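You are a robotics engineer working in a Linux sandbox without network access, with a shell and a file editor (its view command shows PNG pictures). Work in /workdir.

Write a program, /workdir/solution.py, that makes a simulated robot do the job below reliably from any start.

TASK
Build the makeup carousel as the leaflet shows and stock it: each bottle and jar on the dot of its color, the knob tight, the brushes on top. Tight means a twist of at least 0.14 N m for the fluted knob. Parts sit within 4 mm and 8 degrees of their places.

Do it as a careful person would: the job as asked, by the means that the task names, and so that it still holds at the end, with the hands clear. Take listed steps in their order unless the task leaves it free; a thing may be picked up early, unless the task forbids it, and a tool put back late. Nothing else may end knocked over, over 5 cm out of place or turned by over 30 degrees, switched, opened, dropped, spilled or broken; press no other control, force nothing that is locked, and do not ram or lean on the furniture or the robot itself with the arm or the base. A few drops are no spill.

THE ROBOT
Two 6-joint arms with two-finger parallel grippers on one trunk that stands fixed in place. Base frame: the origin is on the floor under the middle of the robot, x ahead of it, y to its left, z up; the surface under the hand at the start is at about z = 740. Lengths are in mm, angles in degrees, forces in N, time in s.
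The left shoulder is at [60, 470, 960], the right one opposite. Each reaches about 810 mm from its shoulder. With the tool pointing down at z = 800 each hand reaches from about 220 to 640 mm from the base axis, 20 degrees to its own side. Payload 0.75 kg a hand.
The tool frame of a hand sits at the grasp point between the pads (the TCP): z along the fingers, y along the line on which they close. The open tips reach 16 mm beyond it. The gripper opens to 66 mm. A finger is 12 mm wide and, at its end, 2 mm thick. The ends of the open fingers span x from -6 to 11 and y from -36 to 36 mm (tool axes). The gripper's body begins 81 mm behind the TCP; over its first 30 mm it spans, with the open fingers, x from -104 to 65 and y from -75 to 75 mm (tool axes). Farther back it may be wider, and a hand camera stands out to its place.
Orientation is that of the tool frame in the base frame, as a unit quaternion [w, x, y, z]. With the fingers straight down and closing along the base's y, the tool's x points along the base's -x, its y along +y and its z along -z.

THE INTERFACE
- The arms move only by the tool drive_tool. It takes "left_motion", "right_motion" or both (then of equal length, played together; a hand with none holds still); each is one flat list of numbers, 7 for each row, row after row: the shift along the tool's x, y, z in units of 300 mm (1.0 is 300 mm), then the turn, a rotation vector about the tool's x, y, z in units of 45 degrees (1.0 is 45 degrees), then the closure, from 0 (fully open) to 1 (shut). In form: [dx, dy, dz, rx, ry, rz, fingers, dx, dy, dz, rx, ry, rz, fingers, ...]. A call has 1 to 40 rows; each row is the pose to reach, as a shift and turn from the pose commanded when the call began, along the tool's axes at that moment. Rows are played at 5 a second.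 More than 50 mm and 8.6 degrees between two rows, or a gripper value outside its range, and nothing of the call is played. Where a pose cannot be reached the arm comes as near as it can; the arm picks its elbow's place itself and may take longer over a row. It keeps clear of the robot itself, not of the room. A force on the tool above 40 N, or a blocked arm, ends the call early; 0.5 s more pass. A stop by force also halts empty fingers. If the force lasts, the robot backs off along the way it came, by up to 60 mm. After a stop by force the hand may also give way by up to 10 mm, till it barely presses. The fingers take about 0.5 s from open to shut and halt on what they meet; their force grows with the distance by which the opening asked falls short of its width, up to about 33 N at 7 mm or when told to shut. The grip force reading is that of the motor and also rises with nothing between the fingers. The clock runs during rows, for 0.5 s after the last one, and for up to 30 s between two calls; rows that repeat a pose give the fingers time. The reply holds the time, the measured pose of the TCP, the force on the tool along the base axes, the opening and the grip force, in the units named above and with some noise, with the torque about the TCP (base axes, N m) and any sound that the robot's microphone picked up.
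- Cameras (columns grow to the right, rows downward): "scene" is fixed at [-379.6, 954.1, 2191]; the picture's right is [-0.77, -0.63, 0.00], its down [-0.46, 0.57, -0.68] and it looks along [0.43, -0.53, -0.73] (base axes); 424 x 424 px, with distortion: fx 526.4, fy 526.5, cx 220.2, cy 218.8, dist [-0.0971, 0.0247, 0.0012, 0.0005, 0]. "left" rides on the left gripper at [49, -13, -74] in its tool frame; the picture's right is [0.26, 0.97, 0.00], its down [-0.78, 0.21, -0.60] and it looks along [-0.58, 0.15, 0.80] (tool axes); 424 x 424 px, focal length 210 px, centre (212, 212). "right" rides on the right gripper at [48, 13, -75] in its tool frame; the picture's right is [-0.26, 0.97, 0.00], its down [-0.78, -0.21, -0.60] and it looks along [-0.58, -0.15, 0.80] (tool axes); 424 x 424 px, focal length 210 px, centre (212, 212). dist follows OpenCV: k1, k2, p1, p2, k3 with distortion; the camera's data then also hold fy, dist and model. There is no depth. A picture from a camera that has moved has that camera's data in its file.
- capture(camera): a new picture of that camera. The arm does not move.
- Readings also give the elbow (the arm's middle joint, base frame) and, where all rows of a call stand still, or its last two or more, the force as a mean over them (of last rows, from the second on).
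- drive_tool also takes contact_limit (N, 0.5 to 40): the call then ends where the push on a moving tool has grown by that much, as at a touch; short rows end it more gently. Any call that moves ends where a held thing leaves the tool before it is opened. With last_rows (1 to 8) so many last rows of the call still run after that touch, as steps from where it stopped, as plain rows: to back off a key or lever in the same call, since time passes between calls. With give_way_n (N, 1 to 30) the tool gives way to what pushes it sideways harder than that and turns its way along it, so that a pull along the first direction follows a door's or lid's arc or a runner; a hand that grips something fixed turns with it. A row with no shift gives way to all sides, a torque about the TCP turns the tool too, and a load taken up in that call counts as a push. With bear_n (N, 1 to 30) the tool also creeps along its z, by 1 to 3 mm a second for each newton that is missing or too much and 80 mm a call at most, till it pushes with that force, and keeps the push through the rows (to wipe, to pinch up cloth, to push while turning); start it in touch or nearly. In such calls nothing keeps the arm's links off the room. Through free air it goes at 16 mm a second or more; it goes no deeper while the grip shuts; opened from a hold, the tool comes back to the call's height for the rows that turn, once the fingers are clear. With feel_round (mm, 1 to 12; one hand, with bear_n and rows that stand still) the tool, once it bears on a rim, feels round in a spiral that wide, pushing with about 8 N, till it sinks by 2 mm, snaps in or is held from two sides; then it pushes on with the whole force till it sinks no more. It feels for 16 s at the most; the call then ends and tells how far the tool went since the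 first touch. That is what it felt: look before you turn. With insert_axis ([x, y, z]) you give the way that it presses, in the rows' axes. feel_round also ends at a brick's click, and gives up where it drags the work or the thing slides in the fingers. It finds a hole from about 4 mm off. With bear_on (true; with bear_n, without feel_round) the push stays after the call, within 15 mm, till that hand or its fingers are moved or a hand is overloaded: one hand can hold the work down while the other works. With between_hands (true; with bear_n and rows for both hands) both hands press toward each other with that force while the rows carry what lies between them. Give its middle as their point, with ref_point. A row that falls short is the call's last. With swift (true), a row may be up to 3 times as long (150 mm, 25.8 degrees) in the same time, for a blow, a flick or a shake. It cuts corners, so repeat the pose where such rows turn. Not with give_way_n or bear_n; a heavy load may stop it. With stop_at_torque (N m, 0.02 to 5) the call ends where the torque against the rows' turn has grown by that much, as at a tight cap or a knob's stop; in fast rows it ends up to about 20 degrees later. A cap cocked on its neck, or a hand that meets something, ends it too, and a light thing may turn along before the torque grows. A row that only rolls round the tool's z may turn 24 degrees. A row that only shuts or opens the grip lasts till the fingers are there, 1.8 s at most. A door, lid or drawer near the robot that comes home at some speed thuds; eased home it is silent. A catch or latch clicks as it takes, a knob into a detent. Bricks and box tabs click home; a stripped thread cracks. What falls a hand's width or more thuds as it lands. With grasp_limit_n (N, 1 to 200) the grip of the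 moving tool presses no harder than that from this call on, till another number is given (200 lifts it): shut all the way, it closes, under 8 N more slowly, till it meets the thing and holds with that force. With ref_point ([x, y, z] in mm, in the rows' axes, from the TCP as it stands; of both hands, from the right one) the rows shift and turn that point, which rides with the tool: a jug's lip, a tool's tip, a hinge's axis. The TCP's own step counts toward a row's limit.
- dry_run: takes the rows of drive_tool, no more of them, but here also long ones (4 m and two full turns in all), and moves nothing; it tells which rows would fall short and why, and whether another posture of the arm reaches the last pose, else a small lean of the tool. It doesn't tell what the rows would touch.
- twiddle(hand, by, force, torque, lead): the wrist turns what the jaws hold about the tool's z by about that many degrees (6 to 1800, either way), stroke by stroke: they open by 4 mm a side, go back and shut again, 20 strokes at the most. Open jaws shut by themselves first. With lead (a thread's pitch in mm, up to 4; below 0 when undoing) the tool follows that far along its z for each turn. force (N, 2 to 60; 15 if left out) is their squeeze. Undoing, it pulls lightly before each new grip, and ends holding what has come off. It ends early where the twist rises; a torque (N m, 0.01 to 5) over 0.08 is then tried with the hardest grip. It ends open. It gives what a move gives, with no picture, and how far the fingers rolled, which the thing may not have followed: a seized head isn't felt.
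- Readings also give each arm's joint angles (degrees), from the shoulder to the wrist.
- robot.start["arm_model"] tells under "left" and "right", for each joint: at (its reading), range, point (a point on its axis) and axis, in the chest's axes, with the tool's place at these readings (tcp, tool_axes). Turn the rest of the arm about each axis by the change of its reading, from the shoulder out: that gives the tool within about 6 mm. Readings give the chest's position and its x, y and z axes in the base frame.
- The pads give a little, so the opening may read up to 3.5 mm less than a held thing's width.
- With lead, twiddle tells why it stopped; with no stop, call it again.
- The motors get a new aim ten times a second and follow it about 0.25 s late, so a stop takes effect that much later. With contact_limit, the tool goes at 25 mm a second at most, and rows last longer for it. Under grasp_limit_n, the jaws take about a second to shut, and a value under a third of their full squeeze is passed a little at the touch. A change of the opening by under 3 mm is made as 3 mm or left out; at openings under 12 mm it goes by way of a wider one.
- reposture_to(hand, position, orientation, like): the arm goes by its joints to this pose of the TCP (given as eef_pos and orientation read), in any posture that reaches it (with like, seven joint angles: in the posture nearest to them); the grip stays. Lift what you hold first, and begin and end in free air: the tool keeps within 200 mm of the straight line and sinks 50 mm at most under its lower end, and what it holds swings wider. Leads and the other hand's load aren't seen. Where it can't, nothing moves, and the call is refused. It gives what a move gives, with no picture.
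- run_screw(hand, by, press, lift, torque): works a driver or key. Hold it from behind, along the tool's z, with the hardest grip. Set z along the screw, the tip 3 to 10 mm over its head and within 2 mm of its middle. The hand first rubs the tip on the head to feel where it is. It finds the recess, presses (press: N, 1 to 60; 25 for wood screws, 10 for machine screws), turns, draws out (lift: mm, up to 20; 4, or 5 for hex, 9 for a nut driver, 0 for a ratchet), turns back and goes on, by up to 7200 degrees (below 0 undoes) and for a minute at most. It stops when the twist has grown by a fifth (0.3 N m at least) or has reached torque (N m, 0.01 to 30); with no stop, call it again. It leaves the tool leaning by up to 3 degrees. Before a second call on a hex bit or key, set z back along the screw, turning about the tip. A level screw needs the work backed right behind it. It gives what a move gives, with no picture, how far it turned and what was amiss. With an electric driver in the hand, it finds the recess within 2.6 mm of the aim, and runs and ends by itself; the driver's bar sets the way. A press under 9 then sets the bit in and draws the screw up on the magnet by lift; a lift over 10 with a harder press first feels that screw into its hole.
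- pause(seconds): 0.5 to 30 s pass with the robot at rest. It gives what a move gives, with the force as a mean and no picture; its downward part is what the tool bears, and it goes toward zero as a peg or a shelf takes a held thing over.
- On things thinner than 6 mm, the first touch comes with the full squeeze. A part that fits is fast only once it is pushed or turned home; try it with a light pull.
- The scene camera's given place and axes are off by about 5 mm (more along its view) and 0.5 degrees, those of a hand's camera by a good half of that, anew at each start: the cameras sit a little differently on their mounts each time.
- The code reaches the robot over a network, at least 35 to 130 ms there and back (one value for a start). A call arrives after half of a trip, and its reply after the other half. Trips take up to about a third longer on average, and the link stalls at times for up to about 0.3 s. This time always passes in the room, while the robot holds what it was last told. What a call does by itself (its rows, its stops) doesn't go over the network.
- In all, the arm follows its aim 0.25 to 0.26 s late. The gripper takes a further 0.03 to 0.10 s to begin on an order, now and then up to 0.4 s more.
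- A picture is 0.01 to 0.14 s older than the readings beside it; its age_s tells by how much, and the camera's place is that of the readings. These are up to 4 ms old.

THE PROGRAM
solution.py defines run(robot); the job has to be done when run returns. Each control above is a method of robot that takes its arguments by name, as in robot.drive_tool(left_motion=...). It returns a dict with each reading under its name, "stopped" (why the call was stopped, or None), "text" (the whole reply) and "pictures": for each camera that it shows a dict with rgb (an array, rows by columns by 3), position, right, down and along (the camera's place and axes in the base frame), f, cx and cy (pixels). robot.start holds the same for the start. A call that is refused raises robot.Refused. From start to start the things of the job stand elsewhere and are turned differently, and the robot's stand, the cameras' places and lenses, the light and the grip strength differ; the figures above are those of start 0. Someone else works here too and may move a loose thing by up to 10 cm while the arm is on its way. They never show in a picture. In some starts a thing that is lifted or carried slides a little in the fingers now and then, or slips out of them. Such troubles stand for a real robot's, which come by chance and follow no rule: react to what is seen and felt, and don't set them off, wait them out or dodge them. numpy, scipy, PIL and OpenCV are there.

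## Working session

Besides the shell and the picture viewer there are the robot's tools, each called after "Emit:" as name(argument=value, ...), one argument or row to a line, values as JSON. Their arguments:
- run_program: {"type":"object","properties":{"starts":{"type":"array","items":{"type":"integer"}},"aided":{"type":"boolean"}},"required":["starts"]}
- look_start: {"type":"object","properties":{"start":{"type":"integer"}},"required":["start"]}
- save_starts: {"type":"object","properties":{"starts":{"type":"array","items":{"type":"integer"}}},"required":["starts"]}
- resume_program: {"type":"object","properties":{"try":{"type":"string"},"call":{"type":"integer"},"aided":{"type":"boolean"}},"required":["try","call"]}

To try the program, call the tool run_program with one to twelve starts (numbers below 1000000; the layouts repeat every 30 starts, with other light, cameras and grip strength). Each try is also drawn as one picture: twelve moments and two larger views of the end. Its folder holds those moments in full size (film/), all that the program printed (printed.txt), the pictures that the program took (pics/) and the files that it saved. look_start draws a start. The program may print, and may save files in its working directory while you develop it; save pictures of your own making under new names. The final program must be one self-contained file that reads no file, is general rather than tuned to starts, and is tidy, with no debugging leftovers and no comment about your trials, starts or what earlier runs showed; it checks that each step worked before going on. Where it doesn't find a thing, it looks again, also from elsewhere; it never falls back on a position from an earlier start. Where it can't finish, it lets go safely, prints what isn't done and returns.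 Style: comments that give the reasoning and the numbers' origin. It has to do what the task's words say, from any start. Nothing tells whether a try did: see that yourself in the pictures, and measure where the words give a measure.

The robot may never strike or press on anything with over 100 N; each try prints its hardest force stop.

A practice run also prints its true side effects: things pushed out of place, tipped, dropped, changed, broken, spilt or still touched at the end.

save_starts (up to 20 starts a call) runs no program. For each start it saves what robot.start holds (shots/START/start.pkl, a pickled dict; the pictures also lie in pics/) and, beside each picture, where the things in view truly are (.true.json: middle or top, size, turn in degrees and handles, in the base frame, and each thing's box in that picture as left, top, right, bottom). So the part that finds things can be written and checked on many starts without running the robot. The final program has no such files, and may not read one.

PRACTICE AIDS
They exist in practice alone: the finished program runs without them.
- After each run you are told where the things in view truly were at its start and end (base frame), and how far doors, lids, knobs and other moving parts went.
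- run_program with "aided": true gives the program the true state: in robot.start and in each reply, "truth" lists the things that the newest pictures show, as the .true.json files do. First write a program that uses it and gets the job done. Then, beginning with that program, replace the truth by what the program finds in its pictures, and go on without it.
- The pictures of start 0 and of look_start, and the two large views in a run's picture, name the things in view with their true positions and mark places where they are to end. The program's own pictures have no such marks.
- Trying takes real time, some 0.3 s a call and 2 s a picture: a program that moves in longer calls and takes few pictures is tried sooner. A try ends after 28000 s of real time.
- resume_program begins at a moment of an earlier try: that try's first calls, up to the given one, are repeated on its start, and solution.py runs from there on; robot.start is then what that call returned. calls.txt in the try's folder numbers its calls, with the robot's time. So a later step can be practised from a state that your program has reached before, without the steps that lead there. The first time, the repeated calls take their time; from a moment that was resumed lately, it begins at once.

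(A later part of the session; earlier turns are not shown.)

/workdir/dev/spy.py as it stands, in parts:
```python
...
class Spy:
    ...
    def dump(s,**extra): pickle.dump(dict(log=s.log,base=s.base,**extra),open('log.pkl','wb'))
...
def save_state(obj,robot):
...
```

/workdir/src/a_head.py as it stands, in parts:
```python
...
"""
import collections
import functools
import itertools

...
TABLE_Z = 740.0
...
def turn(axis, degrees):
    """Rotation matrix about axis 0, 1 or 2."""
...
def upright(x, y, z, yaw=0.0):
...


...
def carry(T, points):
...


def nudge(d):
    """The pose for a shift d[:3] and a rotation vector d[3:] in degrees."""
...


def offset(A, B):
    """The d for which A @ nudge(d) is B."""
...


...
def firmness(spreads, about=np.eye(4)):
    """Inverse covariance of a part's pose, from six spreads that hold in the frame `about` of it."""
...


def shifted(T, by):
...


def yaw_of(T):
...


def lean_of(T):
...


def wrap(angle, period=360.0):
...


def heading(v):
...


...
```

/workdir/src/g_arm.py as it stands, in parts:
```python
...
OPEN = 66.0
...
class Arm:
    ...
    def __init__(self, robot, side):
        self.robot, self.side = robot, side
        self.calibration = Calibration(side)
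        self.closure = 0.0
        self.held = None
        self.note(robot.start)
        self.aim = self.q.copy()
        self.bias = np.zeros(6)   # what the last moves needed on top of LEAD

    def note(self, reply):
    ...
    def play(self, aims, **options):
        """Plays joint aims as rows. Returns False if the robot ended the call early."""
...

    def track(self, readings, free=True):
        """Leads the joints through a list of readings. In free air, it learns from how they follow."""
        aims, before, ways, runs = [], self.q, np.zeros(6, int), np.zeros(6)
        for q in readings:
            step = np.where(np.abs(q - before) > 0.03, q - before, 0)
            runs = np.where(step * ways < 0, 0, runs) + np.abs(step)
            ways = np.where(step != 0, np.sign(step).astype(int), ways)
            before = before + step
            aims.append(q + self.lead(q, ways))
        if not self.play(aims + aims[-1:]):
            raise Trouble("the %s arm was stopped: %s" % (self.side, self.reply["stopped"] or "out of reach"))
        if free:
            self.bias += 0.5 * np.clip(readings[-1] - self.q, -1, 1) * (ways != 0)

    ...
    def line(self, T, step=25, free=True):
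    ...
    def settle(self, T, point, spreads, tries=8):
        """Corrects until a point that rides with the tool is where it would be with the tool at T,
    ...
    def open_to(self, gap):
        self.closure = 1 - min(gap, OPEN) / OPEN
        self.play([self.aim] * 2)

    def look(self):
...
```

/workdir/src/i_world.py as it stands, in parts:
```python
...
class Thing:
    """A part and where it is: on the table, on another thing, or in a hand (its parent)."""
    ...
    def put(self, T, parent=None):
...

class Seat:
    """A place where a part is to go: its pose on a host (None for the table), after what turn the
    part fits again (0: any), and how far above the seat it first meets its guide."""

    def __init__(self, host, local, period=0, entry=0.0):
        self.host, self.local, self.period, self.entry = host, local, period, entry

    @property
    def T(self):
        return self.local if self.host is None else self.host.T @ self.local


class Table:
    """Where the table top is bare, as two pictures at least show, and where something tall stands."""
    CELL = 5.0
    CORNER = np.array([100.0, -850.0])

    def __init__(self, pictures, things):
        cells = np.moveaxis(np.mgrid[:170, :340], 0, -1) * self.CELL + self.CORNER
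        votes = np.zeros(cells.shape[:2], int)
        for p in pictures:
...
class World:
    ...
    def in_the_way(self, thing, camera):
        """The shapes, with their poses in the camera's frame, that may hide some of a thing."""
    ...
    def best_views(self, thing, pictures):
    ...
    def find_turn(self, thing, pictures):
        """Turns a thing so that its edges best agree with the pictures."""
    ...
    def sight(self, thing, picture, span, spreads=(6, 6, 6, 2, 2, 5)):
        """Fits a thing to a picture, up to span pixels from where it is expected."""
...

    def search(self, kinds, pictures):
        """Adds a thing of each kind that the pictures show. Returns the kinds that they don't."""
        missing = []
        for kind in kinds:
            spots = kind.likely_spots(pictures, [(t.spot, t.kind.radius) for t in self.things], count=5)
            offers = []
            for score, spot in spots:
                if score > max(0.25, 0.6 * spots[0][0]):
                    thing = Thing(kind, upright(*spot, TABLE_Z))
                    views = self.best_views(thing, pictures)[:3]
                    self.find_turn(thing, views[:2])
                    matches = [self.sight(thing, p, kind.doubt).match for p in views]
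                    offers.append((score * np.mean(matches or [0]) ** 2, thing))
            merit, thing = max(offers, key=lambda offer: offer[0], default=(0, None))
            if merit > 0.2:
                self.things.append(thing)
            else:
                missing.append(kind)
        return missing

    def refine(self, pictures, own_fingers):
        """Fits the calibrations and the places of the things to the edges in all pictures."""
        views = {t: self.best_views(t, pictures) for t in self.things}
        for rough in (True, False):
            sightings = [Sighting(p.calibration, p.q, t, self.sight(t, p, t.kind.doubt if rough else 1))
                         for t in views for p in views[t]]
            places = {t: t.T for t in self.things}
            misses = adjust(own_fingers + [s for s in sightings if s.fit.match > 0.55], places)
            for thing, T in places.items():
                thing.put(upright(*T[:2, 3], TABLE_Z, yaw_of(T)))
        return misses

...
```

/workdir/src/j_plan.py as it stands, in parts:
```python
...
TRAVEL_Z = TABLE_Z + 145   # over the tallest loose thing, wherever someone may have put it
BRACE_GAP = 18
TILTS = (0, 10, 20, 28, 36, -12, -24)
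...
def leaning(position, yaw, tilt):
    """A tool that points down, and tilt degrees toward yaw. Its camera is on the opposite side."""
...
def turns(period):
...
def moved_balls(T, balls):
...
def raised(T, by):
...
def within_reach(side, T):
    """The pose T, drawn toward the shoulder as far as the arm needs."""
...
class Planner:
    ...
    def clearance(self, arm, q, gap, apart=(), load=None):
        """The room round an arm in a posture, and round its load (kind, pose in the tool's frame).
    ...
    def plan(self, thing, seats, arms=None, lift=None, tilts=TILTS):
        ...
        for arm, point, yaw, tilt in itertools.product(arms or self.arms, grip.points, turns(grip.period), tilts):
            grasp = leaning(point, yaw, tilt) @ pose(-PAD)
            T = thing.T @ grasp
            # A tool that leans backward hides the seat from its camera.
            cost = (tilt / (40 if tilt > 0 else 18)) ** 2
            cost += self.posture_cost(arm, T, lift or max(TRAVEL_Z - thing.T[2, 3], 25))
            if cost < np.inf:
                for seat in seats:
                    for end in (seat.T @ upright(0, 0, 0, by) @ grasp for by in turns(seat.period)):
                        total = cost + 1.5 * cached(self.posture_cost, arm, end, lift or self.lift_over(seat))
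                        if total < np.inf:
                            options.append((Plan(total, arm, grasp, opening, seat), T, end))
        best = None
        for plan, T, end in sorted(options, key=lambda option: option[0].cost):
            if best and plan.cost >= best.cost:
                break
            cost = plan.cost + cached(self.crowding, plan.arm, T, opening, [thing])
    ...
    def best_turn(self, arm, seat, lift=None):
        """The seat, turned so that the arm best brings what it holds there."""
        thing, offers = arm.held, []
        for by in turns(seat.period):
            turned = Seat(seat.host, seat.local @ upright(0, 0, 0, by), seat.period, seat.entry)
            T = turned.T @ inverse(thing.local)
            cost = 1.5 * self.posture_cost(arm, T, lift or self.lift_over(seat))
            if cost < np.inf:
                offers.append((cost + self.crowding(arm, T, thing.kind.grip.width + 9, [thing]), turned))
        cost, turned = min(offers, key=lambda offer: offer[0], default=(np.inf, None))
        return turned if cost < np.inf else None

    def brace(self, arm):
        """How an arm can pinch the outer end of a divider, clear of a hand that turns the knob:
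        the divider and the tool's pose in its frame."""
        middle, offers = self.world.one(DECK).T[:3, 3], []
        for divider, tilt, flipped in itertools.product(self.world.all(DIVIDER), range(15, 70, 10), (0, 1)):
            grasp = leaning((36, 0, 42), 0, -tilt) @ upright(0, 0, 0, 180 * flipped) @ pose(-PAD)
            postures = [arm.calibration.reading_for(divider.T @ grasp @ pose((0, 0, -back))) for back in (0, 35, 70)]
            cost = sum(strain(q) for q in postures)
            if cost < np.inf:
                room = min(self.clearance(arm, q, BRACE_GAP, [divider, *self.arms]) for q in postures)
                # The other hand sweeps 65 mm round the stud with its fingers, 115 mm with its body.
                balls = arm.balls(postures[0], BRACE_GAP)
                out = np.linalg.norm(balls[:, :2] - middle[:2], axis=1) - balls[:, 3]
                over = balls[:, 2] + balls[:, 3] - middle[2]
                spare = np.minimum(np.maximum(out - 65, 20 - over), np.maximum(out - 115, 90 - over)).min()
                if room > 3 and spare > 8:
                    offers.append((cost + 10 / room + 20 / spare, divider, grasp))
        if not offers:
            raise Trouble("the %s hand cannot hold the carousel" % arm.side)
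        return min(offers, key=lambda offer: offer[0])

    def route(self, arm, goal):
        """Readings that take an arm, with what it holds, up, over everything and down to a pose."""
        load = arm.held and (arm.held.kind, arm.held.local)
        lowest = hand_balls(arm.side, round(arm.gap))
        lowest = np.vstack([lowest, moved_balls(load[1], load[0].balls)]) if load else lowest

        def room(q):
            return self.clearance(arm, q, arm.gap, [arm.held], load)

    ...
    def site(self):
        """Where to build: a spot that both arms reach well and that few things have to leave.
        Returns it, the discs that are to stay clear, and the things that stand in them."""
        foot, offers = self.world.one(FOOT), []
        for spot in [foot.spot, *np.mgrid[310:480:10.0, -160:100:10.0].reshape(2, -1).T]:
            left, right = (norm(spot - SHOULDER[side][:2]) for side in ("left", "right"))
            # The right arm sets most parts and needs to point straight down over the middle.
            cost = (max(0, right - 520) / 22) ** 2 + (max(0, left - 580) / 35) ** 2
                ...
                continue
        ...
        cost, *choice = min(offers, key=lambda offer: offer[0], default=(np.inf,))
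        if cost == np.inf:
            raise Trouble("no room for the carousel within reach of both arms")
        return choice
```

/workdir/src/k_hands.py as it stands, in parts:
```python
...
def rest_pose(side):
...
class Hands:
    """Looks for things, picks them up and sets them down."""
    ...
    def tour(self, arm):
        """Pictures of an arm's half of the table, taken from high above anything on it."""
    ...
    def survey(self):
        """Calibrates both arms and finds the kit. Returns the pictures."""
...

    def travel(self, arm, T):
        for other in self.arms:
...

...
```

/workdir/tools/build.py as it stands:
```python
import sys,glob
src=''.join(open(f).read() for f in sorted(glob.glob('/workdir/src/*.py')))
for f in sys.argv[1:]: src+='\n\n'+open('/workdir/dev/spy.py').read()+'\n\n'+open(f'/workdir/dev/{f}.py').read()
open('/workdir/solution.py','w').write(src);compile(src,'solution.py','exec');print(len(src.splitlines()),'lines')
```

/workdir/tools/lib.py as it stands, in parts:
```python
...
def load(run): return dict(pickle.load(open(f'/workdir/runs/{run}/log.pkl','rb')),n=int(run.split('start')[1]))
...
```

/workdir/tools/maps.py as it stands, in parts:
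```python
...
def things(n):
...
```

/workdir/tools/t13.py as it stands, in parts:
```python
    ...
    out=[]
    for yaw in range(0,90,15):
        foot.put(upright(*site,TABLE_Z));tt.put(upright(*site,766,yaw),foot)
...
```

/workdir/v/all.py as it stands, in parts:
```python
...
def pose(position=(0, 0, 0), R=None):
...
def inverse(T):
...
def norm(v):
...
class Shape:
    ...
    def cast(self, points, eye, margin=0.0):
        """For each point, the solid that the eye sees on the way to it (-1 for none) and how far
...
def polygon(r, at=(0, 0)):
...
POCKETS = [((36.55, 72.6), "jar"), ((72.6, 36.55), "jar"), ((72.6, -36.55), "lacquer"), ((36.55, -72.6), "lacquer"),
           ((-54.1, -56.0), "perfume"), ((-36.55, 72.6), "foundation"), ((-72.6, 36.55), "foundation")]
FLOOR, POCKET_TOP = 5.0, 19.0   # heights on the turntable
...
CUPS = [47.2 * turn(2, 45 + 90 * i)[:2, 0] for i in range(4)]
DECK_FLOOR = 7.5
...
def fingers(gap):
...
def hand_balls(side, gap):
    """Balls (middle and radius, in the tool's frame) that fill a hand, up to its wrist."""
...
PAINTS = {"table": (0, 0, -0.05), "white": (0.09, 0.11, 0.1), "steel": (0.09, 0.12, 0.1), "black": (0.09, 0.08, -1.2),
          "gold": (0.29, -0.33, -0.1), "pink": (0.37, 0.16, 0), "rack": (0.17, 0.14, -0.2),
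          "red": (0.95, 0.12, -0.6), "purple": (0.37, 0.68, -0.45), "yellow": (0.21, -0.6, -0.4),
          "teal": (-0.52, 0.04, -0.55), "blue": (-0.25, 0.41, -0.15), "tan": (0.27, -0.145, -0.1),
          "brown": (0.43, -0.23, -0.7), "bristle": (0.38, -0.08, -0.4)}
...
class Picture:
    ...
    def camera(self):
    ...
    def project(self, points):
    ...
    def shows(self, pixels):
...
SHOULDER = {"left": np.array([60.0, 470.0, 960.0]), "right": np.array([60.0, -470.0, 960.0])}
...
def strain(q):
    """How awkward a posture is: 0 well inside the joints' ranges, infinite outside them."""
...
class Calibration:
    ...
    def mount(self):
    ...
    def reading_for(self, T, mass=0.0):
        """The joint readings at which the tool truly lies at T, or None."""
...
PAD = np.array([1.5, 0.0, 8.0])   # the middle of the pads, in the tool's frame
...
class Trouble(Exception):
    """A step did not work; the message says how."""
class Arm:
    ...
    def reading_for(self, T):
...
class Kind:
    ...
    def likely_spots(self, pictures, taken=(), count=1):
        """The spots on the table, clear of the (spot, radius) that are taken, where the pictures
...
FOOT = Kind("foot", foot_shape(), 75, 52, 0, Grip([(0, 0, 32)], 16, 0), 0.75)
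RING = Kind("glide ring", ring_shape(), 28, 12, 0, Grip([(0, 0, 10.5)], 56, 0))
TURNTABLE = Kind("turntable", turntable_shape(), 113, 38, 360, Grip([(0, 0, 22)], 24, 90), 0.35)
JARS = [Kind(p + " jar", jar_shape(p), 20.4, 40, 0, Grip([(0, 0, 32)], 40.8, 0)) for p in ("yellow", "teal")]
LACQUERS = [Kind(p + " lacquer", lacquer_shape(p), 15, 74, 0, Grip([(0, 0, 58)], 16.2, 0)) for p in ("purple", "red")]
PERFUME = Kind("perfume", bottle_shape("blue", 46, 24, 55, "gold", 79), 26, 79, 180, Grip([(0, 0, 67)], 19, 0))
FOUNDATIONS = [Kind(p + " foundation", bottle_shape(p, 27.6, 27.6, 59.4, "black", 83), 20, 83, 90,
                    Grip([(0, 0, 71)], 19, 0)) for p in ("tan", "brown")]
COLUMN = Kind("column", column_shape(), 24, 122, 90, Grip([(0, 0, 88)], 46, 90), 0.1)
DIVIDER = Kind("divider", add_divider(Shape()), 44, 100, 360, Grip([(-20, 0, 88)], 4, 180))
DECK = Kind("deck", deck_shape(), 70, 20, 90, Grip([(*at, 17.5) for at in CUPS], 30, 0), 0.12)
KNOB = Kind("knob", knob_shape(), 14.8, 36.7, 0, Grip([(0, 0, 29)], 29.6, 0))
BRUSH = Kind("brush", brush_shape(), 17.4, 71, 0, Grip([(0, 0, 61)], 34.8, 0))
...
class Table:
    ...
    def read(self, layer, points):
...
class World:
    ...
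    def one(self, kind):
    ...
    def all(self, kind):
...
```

```bash
cd /workdir && python3 - <<'E'
p='src/j_plan.py';s=open(p).read()
a=s.index('    def brace(');b=s.index('    def route(')
s=s[:a]+'''    def brace(self, arm):
        """How an arm can pinch the outer end of a divider, clear of a hand that turns the knob:
        the cost, the divider and the tool's pose in its frame."""
        def profile(balls):
            return np.c_[np.linalg.norm(balls[:, :2], axis=1), balls[:, 2]]

        on_knob = raised(self.world.one(DECK).T, DECK_FLOOR + 29) @ leaning((0, 0, 0), 0, 0) @ pose(-PAD)
        swept, offers = hand_balls(arm.side, 40), []
        for divider, tilt in itertools.product(self.world.all(DIVIDER), range(10, 55, 5)):
            grasp = leaning((36, 0, 42), 0, -tilt) @ pose(-PAD)
            postures = [arm.calibration.reading_for(divider.T @ grasp @ pose((0, 0, -back))) for back in (0, 35, 70)]
            cost = sum(strain(q) for q in postures)
            if cost < np.inf:
                room = min(self.clearance(arm, q, BRACE_GAP, [divider, *self.arms]) for q in postures)
                balls = moved_balls(inverse(on_knob), arm.balls(postures[0], BRACE_GAP))
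                spare = np.linalg.norm(profile(balls)[:, None] - profile(swept), axis=-1) - balls[:, 3:] - swept[:, 3]
                if room > 3 and spare.min() > 8:
                    offers.append((cost + 10 / room + 30 / spare.min(), divider, grasp))
        if not offers:
            raise Trouble("the %s hand cannot hold the carousel" % arm.side)
        return min(offers, key=lambda offer: offer[0])

'''+s[b:]
open(p,'w').write(s)
E
cd tools && sed -i 's/range(0,90,15)/range(0,90,10)/' t13.py && python3 t13.py
```

```text
(310, -50) ['2.9/25/180', '2.9/25/-170', 'none', 'none', '2.1/40/40', '1.9/45/50', '2.0/40/59', '2.0/35/70', '2.1/35/80']
(330, -30) ['2.6/30/180', '2.6/30/-170', '3.3/30/-160', 'none', '2.3/35/40', '1.9/50/50', '1.9/45/59', '2.0/40/70', '2.1/35/80']
(380, -60) ['2.5/35/180', '3.0/25/100', '4.8/30/110', 'none', '6.1/30/130', '3.3/30/140', '1.9/45/59', '1.9/40/70', '2.0/35/80']
(310, 10) ['2.9/25/180', '2.9/25/-170', '2.9/25/-160', '2.3/35/29', '1.8/50/40', '1.9/50/50', '2.0/45/59', '2.0/35/70', '2.1/35/80']
(420, -120) ['2.4/40/90', '2.6/30/100', '4.3/30/110', 'none', '5.9/35/130', '2.9/30/140', '2.4/35/149', '2.0/45/70', '1.9/40/80']
(310, -160) ['2.6/30/90', '4.3/30/100', 'none', '6.1/30/120', '2.9/30/130', '2.6/30/140', '1.9/45/59', '1.9/40/70', '2.0/40/80']
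```

```bash
cd /workdir && cat tools/t10.py; python3 - <<'E'
import sys;sys.path.insert(0,'/workdir/tools')
from lib import *
L=load('022_start7')
for i,(n,kw,r) in enumerate(L['log']):
    if r.get('stopped'): print(i,n,r['stopped'],'|',r['text'][:300])
E
paste runs/021_start7/calls.txt runs/022_start7/calls.txt | awk '{d=$6-$2; if (d-p>0.05||p-d>0.05) print $0, d; p=d}' | head -8
```

```text
from lib import *
import maps
class FakeArm(Arm):
    def __init__(s,side):
        s.side=side;s.calibration=Calibration(side);s.held=None;s.gap=66;s.q=solve_joints(side,rest_pose(side))
class FakeTable(Table):
    def __init__(s,near):
        c=np.moveaxis(np.mgrid[:170,:340],0,-1)*5.+s.CORNER;s.bare=np.minimum(c[...,0]-near,c[...,1]+640);s.open=c[...,1]+660
def fake(n):
    w=World();by=collections.defaultdict(list)
    for t in maps.things(n): by[t['name']].append(upright(*t['centre'][:2],740,t['yaw']))
    for name,kinds in {'carousel foot':[FOOT],'glide ring':[RING],'big turntable':[TURNTABLE],'top deck':[DECK],'grooved column':[COLUMN],'perfume bottle':[PERFUME],'balm jar':JARS[::-1],'nail lacquer':LACQUERS[::-1],'foundation bottle':FOUNDATIONS,'kabuki brush':[BRUSH]*4}.items():
        w.things+=[Thing(k,T) for k,T in zip(kinds,by[name])]
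    w.things.append(Thing(RACK,upright(*np.mean([T[:2,3] for T in by['divider']],0),740,yaw_of(by['divider'][0]))));w.unpack_rack()
    w.table=FakeTable(min(t.spot[0]-t.kind.radius for t in w.things)-35);arms=[FakeArm('left'),FakeArm('right')];return w,arms,Planner(w,arms)
if __name__=='__main__':
  for n in range(30):
    w,arms,pl=fake(n);t0=time.time();spot,discs,bl=pl.site();f=w.one(FOOT);o=[]
    for t in bl:
        for seat in pl.parking(t,discs,arms[1:] if t.spot[1]<50 else arms[:1]):
            p=pl.plan(t,[seat])
            if p: t.put(seat.T);break
        o.append(f'{t.name[-8:]}:{p and p.arm.side[0]}{p and round(p.cost,1)}')
    p=pl.plan(f,[Seat(None,upright(*spot,740))],lift=20)
    print(n,f.spot.astype(int),spot.astype(int),[round(norm(spot-SHOULDER[s][:2])) for s in SHOULDER],p and (p.arm.side,round(p.cost,1)),*o,round(time.time()-t0,1))
188 360.1 s drive_tool	188 361.2 s drive_tool 1.1
193 373.5 s drive_tool	193 374.5 s drive_tool 1
194 375.1 s drive_tool	194 375.7 s drive_tool 0.6
196 376.8 s drive_tool	196 377.5 s drive_tool 0.7
198 378.4 s drive_tool	198 379.0 s drive_tool 0.6
204 393.1 s drive_tool	204 393.8 s drive_tool 0.7
207 396.1 s drive_tool	207 396.7 s drive_tool 0.6
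217 411.5 s drive_tool	217 412.2 s drive_tool 0.7
```

```bash
cd /workdir && python3 - <<'E'
def edit(p,*pairs):
    s=open(p).read()
    for a,b in pairs:
        assert a in s,(p,a)
        s=s.replace(a,b)
    open(p,'w').write(s)
edit('src/g_arm.py',
('''                self.aim = self.q.copy()
                return False
''','''                self.take_aim()
                return False
'''),
('''    def track(self, readings, free=True):''','''    def take_aim(self):
        """Rows count from the commanded pose. Where a call has left that unknown, this sets it."""
        self.aim = self.q.copy()
        reading = [self.reply[self.side + name] for name in ("_eef_pos", "_orientation", "_joint angles")]
        with contextlib.suppress(self.robot.Refused):
            self.note(self.robot.reposture_to(hand=self.side, **dict(zip(("position", "orientation", "like"), reading))))

    @property
    def grips(self):
        # The pads give by up to 3.5 mm, and by 1.3 mm on the thin dividers.
        return self.held is not None and self.gap > max(self.held.kind.grip.width - 5, 1.2)

    def track(self, readings, free=True):'''),
('''        if not self.play(aims + aims[-1:]):
            raise Trouble("the %s arm was stopped: %s" % (self.side, self.reply["stopped"] or "out of reach"))
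''','''        finished = self.play(aims + aims[-1:])
        if self.held and not self.grips:
            raise Trouble("the %s slipped out of the fingers" % self.held.name)
        if not finished:
            raise Trouble("the %s arm was stopped" % self.side)
'''),
('''        self.closure = 1 - min(gap, OPEN) / OPEN
        self.play([self.aim] * 2)
''','''        if abs(self.closure - (1 - min(gap, OPEN) / OPEN)) > 0.01:
            self.closure = 1 - min(gap, OPEN) / OPEN
            self.play([self.aim] * 2)
'''))
edit('src/a_head.py',("import collections\n","import collections\nimport contextlib\n"))
s=open('src/i_world.py').read()
a=s.index('class Seat:');b=s.index('class Table:')
s=s[:a]+'''class Seat(collections.namedtuple("Seat", "host local period entry guide", defaults=(0, 0.0, None))):
    """A place where a part is to go: its pose on a host (None for the table), after what turn the
    part fits again (0: any), how far above the seat it first touches, and the thing to aim by."""
    __eq__, __hash__ = object.__eq__, object.__hash__

    @property
    def T(self):
        return self.local if self.host is None else self.host.T @ self.local

    def turned(self, degrees):
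        return self._replace(local=self.local @ upright(0, 0, 0, degrees))


'''+s[b:]
a=s.index('    def search(self, kinds');b=s.index('    def refine(')
s=s[:a]+'''    def locate(self, thing, pictures):
        """Puts a thing where the pictures show one standing on the table. Returns whether they do."""
        kind, before, offers = thing.kind, thing.T, []
        taken = [(t.spot, t.kind.radius) for t in self.things if t is not thing and t.T[2, 3] < TABLE_Z + 30]
        spots = kind.likely_spots(pictures, taken, count=5)
        for score, spot in spots:
            if score > max(0.25, 0.6 * spots[0][0]):
                thing.put(upright(*spot, TABLE_Z))
                views = self.best_views(thing, pictures)[:3]
                self.find_turn(thing, views[:2])
                matches = [self.sight(thing, p, kind.doubt).match for p in views]
                offers.append((score * np.mean(matches or [0]) ** 2, thing.T))
        merit, T = max(offers, key=lambda offer: offer[0], default=(0, None))
        thing.put(T if merit > 0.2 else before)
        return merit > 0.2

    def search(self, kinds, pictures):
        """Adds a thing of each kind that the pictures show. Returns the kinds that they don't."""
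        missing = []
        for kind in kinds:
            thing = Thing(kind, np.eye(4))
            if self.locate(thing, pictures):
                self.things.append(thing)
            else:
                missing.append(kind)
        return missing

    def dot_colours(self, pictures):
        """The tint of the dot in each of the turntable's pockets."""
        turntable, tints = self.one(TURNTABLE), []
        for at, _ in POCKETS:
            points, seen = np.c_[polygon(6, at), np.full(24, FLOOR + 0.5)], []
            for p in pictures:
                T = inverse(p.camera) @ turntable.T
                pixels = p.project(carry(T, points))
                shown = p.shows(pixels) & (carry(T, points)[:, 2] > 30)
                for shape, where in [(TURNTABLE.shape, T), *self.in_the_way(turntable, p.camera)]:
                    shown &= shape.cast(carry(inverse(where) @ T, points), inverse(where)[:3, 3], -0.4)[0] < 0
                u, v = np.rint(pixels[shown]).astype(int).T
                seen += list(p.tints[v, u])
            tints.append(np.median(seen, 0) if seen else None)
        return tints

'''+s[b:]
open('src/i_world.py','w').write(s)
edit('src/j_plan.py',
('''            turned = Seat(seat.host, seat.local @ upright(0, 0, 0, by), seat.period, seat.entry)
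''','''            turned = seat.turned(by)
'''),
("for end in (seat.T @ upright(0, 0, 0, by) @ grasp for by in turns(seat.period)):","for end in (seat.turned(by).T @ grasp for by in turns(seat.period)):"),
('''        return turned if cost < np.inf else None
''','''        if cost == np.inf:
            raise Trouble("the %s cannot be set down the way it lies in the fingers" % thing.name)
        return turned
'''))
s=open('src/k_hands.py').read()
s=s[:s.index('    def travel(')]+'''    def park(self, arm):
        if norm(arm.T[:2, 3] - rest_pose(arm.side)[:2, 3]) > 40:
            arm.track(self.planner.route(arm, rest_pose(arm.side)))

    def travel(self, arm, T):
        for other in self.arms:
            if other is not arm and other.closure < 1:
                self.park(other)
        arm.track(self.planner.route(arm, T))

    def view(self, arm, point, distance, turned=0):
        """A picture of a point from above."""
        offers = []
        for yaw, tilt in itertools.product(range(-180, 180, 30), (-20, -5, 10, 25)):
            T = leaning(point, yaw, tilt)
            # The camera looks at the fingertips, so the point is put a little beyond them.
            T = T @ pose((0.33 * distance - 48, 0, 75 - 0.94 * distance))
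            away = abs(wrap(yaw - turned - heading(point[:2] - SHOULDER[arm.side][:2])))
            if T[2, 3] > TRAVEL_Z + 30:
                offers.append((strain(arm.calibration.reading_for(T)) + (away / 60) ** 2 + (tilt / 30) ** 2, T))
        cost, T = min(offers, key=lambda offer: offer[0])
        if cost == np.inf:
            T = within_reach(arm.side, leaning((*point[:2], TRAVEL_Z + 110), heading(point[:2] - SHOULDER[arm.side][:2]), 30))
        self.travel(arm, T)
        if not arm.held:
            arm.open_to(OPEN)
        return arm.look()

    def nearer_arm(self, spot):
        return min(self.arms, key=lambda arm: norm(spot - SHOULDER[arm.side][:2]))

    def spot(self, thing, picture, span=3):
        """Corrects the place of a thing that stands level. Returns whether it was seen."""
        fit = self.world.sight(thing, picture, span, (6, 6, 0.15, 0.1, 0.1, 4))
        T = picture.camera @ fit.T
        self.log("spot", thing.name, offset(thing.T, T)[[0, 1, 2, 5]], round(fit.match, 2), round(fit.visible, 2))
        if fit.match > 0.6:
            thing.put(upright(*T[:2, 3], thing.T[2, 3], yaw_of(T)), thing.parent)
        return fit.match > 0.6

    def find_again(self, thing):
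        """Looks for a loose thing round its last place, and then all over the table."""
        arm, last, pictures = self.nearer_arm(thing.spot), np.array([*thing.spot, TABLE_Z]), []
        for turned in (0, 90, -90):
            pictures.append(self.view(arm, last, 330, turned))
            if self.world.locate(thing, pictures):
                break
        else:
            for arm in self.arms:
                self.park(arm)
            pictures = self.tour(self.arms[0]) + self.tour(self.arms[1])
            if not self.world.locate(thing, pictures):
                raise Trouble("the %s is not to be found" % thing.name)
        self.spot(thing, self.world.best_views(thing, pictures)[0], thing.kind.doubt)
        self.log("found", thing.name, thing.spot, len(pictures))

    def pick(self, thing, plan):
        arm, grip = plan.arm, thing.kind.grip
        depth = thing.kind.height - grip.points[0][2] + 9   # of the fingertips under its top
        T = thing.T @ plan.grasp
        self.travel(arm, T @ pose((0, 0, max(depth + 50, TRAVEL_Z - T[2, 3] + 17) / T[2, 2])))
        arm.open_to(OPEN)
        for span, height in ((8, depth + 12), (5, depth + 3)):
            if not self.spot(thing, arm.look(), span):
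                raise Trouble("the %s is not where it was" % thing.name)
            if span == 5:
                arm.open_to(plan.opening)
            arm.line(raised(thing.T @ plan.grasp, height), 15)
        T = thing.T @ plan.grasp
        arm.line(T, 8)
        arm.settle(T, PAD, (1.2, 1.2, 1.3, 2, 2, 2), 4)
        arm.open_to(0)
        self.log("grip", arm.gap, offset(T, arm.T))
        if not max(grip.width - 4, 1.2) < arm.gap < grip.width + 2:
            raise Trouble("the fingers missed the " + thing.name)
        # The fingers have centred it between them, and squared it up if it has flat sides.
        miss = carry(inverse(arm.T) @ thing.T @ plan.grasp, PAD) - PAD
        thing.parent, thing.local, thing.seat = arm, pose(miss * (1, 0, 1)) @ inverse(plan.grasp), None
        arm.held = thing

    def see_held(self, arm, picture):
        """Corrects how the load lies in the fingers. Returns by how much (mm) its foot was off."""
        thing, shape = arm.held, arm.held.kind.shape
        back, about = inverse(arm.calibration.mount()), inverse(thing.local) @ pose(PAD)
        expected = back @ thing.local
        fit = picture.fit(shape, expected, firmness((0.7, 0.4, 0.3, 0.5, 1.5, 1.5), about), reaches=(6, 4, 3, 2, 1.5, 1.5))
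        self.log("held", offset(expected @ about, fit.T @ about), round(fit.match, 2), round(fit.visible, 2))
        if fit.match < 0.72:
            # Between flat pads it can slide two ways and swing about the line on which they close.
            slides = [expected @ about @ nudge((x, 0, z, 0, swung, 0)) @ inverse(about) for x, z, swung in
                      itertools.product(range(-9, 10, 3), range(-6, 19, 3), range(-24, 25, 4))]
            ranked = sorted(picture.search(shape, slides, 3), key=lambda result: -result[0])
            loose = firmness((4, 0.5, 4, 1, 5, 3), about)
            best = max((picture.fit(shape, T, loose) for _, T in ranked[:6]), key=lambda f: f.match)
            self.log("slid?", offset(expected @ about, best.T @ about), round(best.match, 2), round(best.visible, 2))
            fit = best if best.match > fit.match + 0.1 else fit
        if fit.match < 0.45:
            raise Trouble("the %s does not lie in the fingers as it should" % thing.name)
        thing.local = inverse(back) @ fit.T
        return norm(offset(expected, fit.T)[:3])

    def at(self, arm, seat, height):
        """The tool's pose that holds its load so far above a seat."""
        return raised(seat.T @ inverse(arm.held.local), height)

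    def height(self, arm, seat):
        return arm.held.T[2, 3] - seat.T[2, 3]

    def bring(self, arm, seat):
        """Brings the load over a seat and looks at both. Returns the seat, turned to suit the arm."""
        for _ in range(3):
            turned = self.planner.best_turn(arm, seat)
            self.travel(arm, self.at(arm, turned, seat.entry + 25))
            picture = arm.look()
            if self.see_held(arm, picture) < 6:
                break
        if seat.guide:
            self.spot(seat.guide, picture, 4)
        return turned

    def enter(self, arm, seat):
        """Gets the load started in its seat. The joints scatter by about as much as the seats
        forgive, so it may land on the rim: then it is lifted and tried again, a little aside."""
        thing = arm.held
        lead = (-44, 0, 0) if thing.kind is DIVIDER else (0, 0, 0)   # the part of it that enters
        for attempt in range(24):
            # The golden angle spreads the later tries evenly, up to 3 mm from the aim.
            aside = turn(2, 137.5 * attempt)[:, 0] * 0.65 * np.sqrt(max(attempt - 2, 0))
            over = shifted(self.at(arm, seat, seat.entry + 3), aside)
            arm.line(over, 8)
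            arm.settle(over, carry(thing.local, lead), (0.8, 0.8, 2, 1.5, 1.5, 2), 3)
            arm.line(raised(over, -9), 4, free=False)
            picture = arm.look()
            self.see_held(arm, picture)
            self.spot(seat.guide, picture, 2)
            self.log("peck", offset(seat.T, thing.T), arm.reply[arm.side + "_force"])
            if self.height(arm, seat) < seat.entry - 3:
                return
        raise Trouble("the %s does not go into its place" % thing.name)

    def lower(self, arm, seat):
        """Lowers the load until the seat bears it, or it sticks. Returns how high it still is."""
        stuck = 0
        while stuck < 4:
            goal = max(self.height(arm, seat) - 18, -2 - stuck)
            arm.line(self.at(arm, seat, goal), 6, free=False)
            height = self.height(arm, seat)
            self.log("lowered", round(goal), offset(seat.T, arm.held.T), arm.reply[arm.side + "_force"])
            if height < 1.5:
                break
            if height > goal + 3:
                stuck += 1
                arm.line(self.at(arm, seat, height + 2), 6, free=False)
        return height

    def release(self, arm, seat):
        thing = arm.held
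        T, arm.held = thing.T, None
        if seat.host is None:
            thing.put(upright(*T[:2, 3], TABLE_Z, yaw_of(T)))
        else:
            thing.put(seat.T, seat.host)
        arm.open_to(thing.kind.grip.width + 9)
        arm.line(raised(arm.T, thing.kind.height - thing.kind.grip.points[0][2] + 30), 12)

    def set_down(self, arm, seat):
        seat = self.bring(arm, seat)
        arm.line(self.at(arm, seat, 6), 10)
        self.lower(arm, seat)
        self.release(arm, seat)
'''
open('src/k_hands.py','w').write(s)
E
cat > src/l_job.py <<'E'


# -------------------------------------------------------------------------------- the job

COMFORT = 7.0   # plans that cost more are at the edge of the reach: the thing is moved nearer first


class Job(Hands):
    """The steps of the leaflet."""

    def __init__(self, robot):
        super().__init__(robot)
        self.keep_clear = []

    def persist(self, step, thing, *details):
        """Does a step; after a trouble, puts things in order, looks again and tries anew."""
        for attempt in range(5):
            try:
                return step(thing, *details)
            except Trouble as trouble:
                print("%s; trying again" % trouble)
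                self.recover(thing)
        raise Trouble("the %s would not go into its place" % thing.name)

    def recover(self, thing):
        for arm in self.arms:
            if arm.grips:
                arm.line(raised(arm.T, 5), 6, free=False)
                self.set_down(arm, self.planner.parking(arm.held, self.keep_clear, [arm])[0])
            elif arm.held:
                arm.held.put(upright(*arm.held.spot, TABLE_Z))
                arm.held = None
                self.log("DROPPED", thing.name, arm.T[:3, 3])
                self.seen(arm)
            if arm.closure == 1:
                arm.open_to(thing.kind.grip.width + 9)
        self.find_again(thing)

    def stow(self, thing, seats=(), tilts=TILTS):
        """Puts a thing elsewhere on the table; with seats, where one arm can take it on to them."""
        arms = self.arms[1:] if seats or thing.spot[1] < 50 else self.arms[:1]
        for parking in self.planner.parking(thing, self.keep_clear, arms):
            plan, here = self.planner.plan(thing, [parking]), thing.T
            thing.put(parking.T)
            onward = not seats or self.planner.plan(thing, seats, tilts=tilts)
            thing.put(here)
            if plan and onward:
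                self.log("stow", thing.name, plan.arm.side, round(plan.cost, 1), parking.T[:2, 3])
                self.pick(thing, plan)
                return self.set_down(plan.arm, parking)
        raise Trouble("there is no place to put the " + thing.name)

    def prepare(self, thing, seats, tilts=TILTS):
        """A plan that takes a thing to one of the seats, after moving it nearer if need be."""
        plan = self.planner.plan(thing, seats, tilts=tilts)
        if thing.parent is None and (plan is None or plan.cost > COMFORT):
            self.stow(thing, seats, tilts)
            plan = self.planner.plan(thing, seats, tilts=tilts)
        if plan is None:
            raise Trouble("neither arm can bring the %s to its place" % thing.name)
        self.log("plan", thing.name, plan.arm.side, round(plan.cost, 1), round(180 - lean_of(plan.grasp)))
        return plan

    def place_foot(self, foot):
        """Clears a site that both arms reach well, and carries the foot there."""
        spot, self.keep_clear, blockers = self.planner.site()
        for thing in blockers:
            self.persist(self.stow, thing)
        if norm(spot - foot.spot) > 1:
            # It weighs as much as an arm can carry, so it is lifted no more than it has to be.
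            seat = Seat(None, upright(*spot, TABLE_Z))
            plan = self.planner.plan(foot, [seat], lift=20)
            if plan is None:
                raise Trouble("neither arm can move the foot")
            arm = plan.arm
            self.pick(foot, plan)
            seat = self.planner.best_turn(arm, seat, lift=20)
            arm.line(raised(arm.T, 22), 6, free=False)
            arm.line(self.at(arm, seat, 18), 15)
            self.lower(arm, seat)
            self.release(arm, seat)
            self.spot(foot, arm.look(), 6)
        self.keep_clear = [(foot.spot, TURNTABLE.radius + 25)]

    def fit(self, thing, seats):
        """Puts a thing into one of the seats."""
        plan = self.prepare(thing, seats)
        arm, guide = plan.arm, plan.seat.guide
        if guide.kind is FOOT:   # the load will hide it
            if not self.spot(guide, self.view(arm, guide.T[:3, 3], 260), 8):
                self.find_again(guide)
        self.pick(thing, plan)
        seat = self.bring(arm, plan.seat)
        self.enter(arm, seat)
        # What sticks in the last part of the way drops home as the fingers open.
        if self.lower(arm, seat) > 12:
            raise Trouble("the %s sticks" % thing.name)
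        self.release(arm, seat)
        picture = arm.look()
        self.spot(guide, picture)
        fit = self.world.sight(thing, picture, 2, (0.7, 0.7, 4, 0.7, 0.7, 2))
        self.log("after", offset(seat.T, picture.camera @ fit.T), round(fit.match, 2), round(fit.visible, 2))
        thing.seat = plan.seat

    def fit_all(self, things, seats):
        """Fills seats with things that are all alike."""
        for thing in things:
            self.persist(self.fit, thing, [s for s in seats if all(t.seat is not s for t in things)])
            self.mark(thing.name)

    def pockets(self, pictures):
        """The pocket for each kind of bottle and jar, by the colour of its dot."""
        tints, seats = self.world.dot_colours(pictures), {}
        turntable = self.world.one(TURNTABLE)
        self.log("dots", np.array([t if t is not None else np.zeros(3) for t in tints]).ravel())

        def mismatch(kind, i):
            return 0 if tints[i] is None else norm((tints[i] - PAINTS[kind.shape.solids[0][0]]) * (1, 1, 0.5)) ** 2

        for kinds in (JARS, LACQUERS, [PERFUME], FOUNDATIONS):
            fitting = [i for i, (_, name) in enumerate(POCKETS) if kinds[0].name.endswith(name)]
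            order = min(itertools.permutations(fitting), key=lambda order: sum(map(mismatch, kinds, order)))
            for kind, i in zip(kinds, order):
                seats[kind] = Seat(turntable, upright(*POCKETS[i][0], FLOOR), kind.period, POCKET_TOP - FLOOR, turntable)
            self.log("order", order)
        return seats

    def screw_knob(self, knob):
        deck, turntable = self.world.one(DECK), self.world.one(TURNTABLE)
        seat = Seat(deck, upright(0, 0, DECK_FLOOR), 0, 12.5, deck)
        plan = self.prepare(knob, [seat], tilts=(0,))
        arm, (helper,) = plan.arm, set(self.arms) - {plan.arm}
        # It has to lie on the wrist's axis, which passes 1.5 mm beside the middle of the pads.
        self.pick(knob, plan._replace(grasp=plan.grasp @ pose((PAD[0], 0, 0))))
        self.park(arm)
        _, divider, grasp = self.planner.brace(helper)
        self.travel(helper, divider.T @ grasp @ pose((0, 0, -70)))
        helper.open_to(BRACE_GAP)
        helper.line(divider.T @ grasp @ pose((0, 0, -25)), 10)
        helper.line(divider.T @ grasp, 6)
        helper.open_to(0)
        self.log("brace", helper.gap, 180 - lean_of(grasp))
        seat = self.bring(arm, seat)
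        self.knob_test(arm, helper, seat)
        helper.open_to(BRACE_GAP)
        helper.line(helper.T @ pose((0, 0, -70)), 10)

    def build(self):
        pictures = self.survey()
        self.mark("survey")
        one, every = self.world.one, self.world.all
        foot, turntable, column, deck = one(FOOT), one(TURNTABLE), one(COLUMN), one(DECK)
        pockets = self.pockets(pictures)
        self.persist(self.place_foot, foot)
        self.mark("foot")
        self.fit_all(every(RING), [Seat(foot, upright(0, 0, 14), 0, 37, foot)])
        # Turned so that the left hand can later hold a divider with an easy wrist.
        yaw = heading(SHOULDER["left"][:2] - foot.spot) - 52 - yaw_of(foot.T)
        self.fit_all([turntable], [Seat(foot, upright(0, 0, 26, yaw), 90, 25, foot)])
        for kind, seat in pockets.items():
            self.fit_all(every(kind), [seat])
        self.fit_all([column], [Seat(turntable, upright(0, 0, FLOOR), 90, 32, turntable)])
        self.fit_all(every(DIVIDER), [Seat(turntable, upright(0, 0, 0, yaw) @ upright(60.5, 0, FLOOR), 360, 100, turntable)
                                      for yaw in range(0, 360, 90)])
        self.fit_all([deck], [Seat(column, upright(0, 0, 102), 90, 5, turntable)])
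        self.screw_knob(one(KNOB))
        self.fit_all(every(BRUSH), [Seat(deck, upright(*at, DECK_FLOOR), 0, 13, deck) for at in CUPS])
        for arm in self.arms:
            self.park(arm)
E
cat > dev/full.py <<'E'
def run(robot):
    robot=Spy(robot);states={};t0=time.time();count=collections.Counter()
    Hands.log=lambda s,*a:print(robot.n,*a)
    def mark(s,k): count[k]+=1;k+=str(count[k]);states[k]=(robot.n,save_state(s,robot));print('MARK',k,robot.n,round(time.time()-t0))
    Hands.mark=mark
    def text(r): return [l for l in r['text'].split('\n') if not l.startswith(('left','right','time','chest'))]
    def seen(s,arm): print(text(arm.reply));robot.capture(camera='scene');s.mark('drop')
    Hands.seen=seen
    def knob_test(h,arm,other,seat):
        thing=arm.held;s=arm.side;at=lambda by:h.at(arm,seat,by)
        print('in hand',offset(np.diag([1,-1,-1,1]),thing.local))
        tip=thing.local[:3,3];e=lambda:offset(seat.T,thing.T);F=lambda:(arm.reply[s+'_force'],arm.reply[s+'_torque'])
        for i in range(4):
            arm.line(at(seat.entry+3),8);arm.settle(at(seat.entry+3),tip,(.8,.8,2,1,1,5),3);a=e()
            arm.line(at(seat.entry-6),4,free=False);print(robot.n,' peck',a,e(),F())
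            if norm(e()[:2])<1.2 and i>0: break
        p=arm.look();h.mark('on')
        for i in range(6):
            r=robot.twiddle(hand=s,by=360,force=15,torque=0.2,lead=2.0);arm.note(r);other.note(r)
            print(robot.n,e(),arm.gap,F(),other.q,r['stopped'],text(r));p=arm.look()
            if r['stopped'] or 'twist' in r['text']: break
        arm.closure=1-arm.gap/OPEN;arm.take_aim();arm.bias[:]=0;h.release(arm,seat);p=arm.look()
        f=h.world.sight(thing,p,2,(.7,.7,4,.7,.7,2));print('after',offset(seat.T,p.camera@f.T),f.match);h.park(arm)
    Job.knob_test=knob_test
    h=Job(robot)
    try: h.build()
    finally:
        mark(h,'end');robot.dump(states=states)
E
python3 tools/build.py full
```

```text
1981 lines
```

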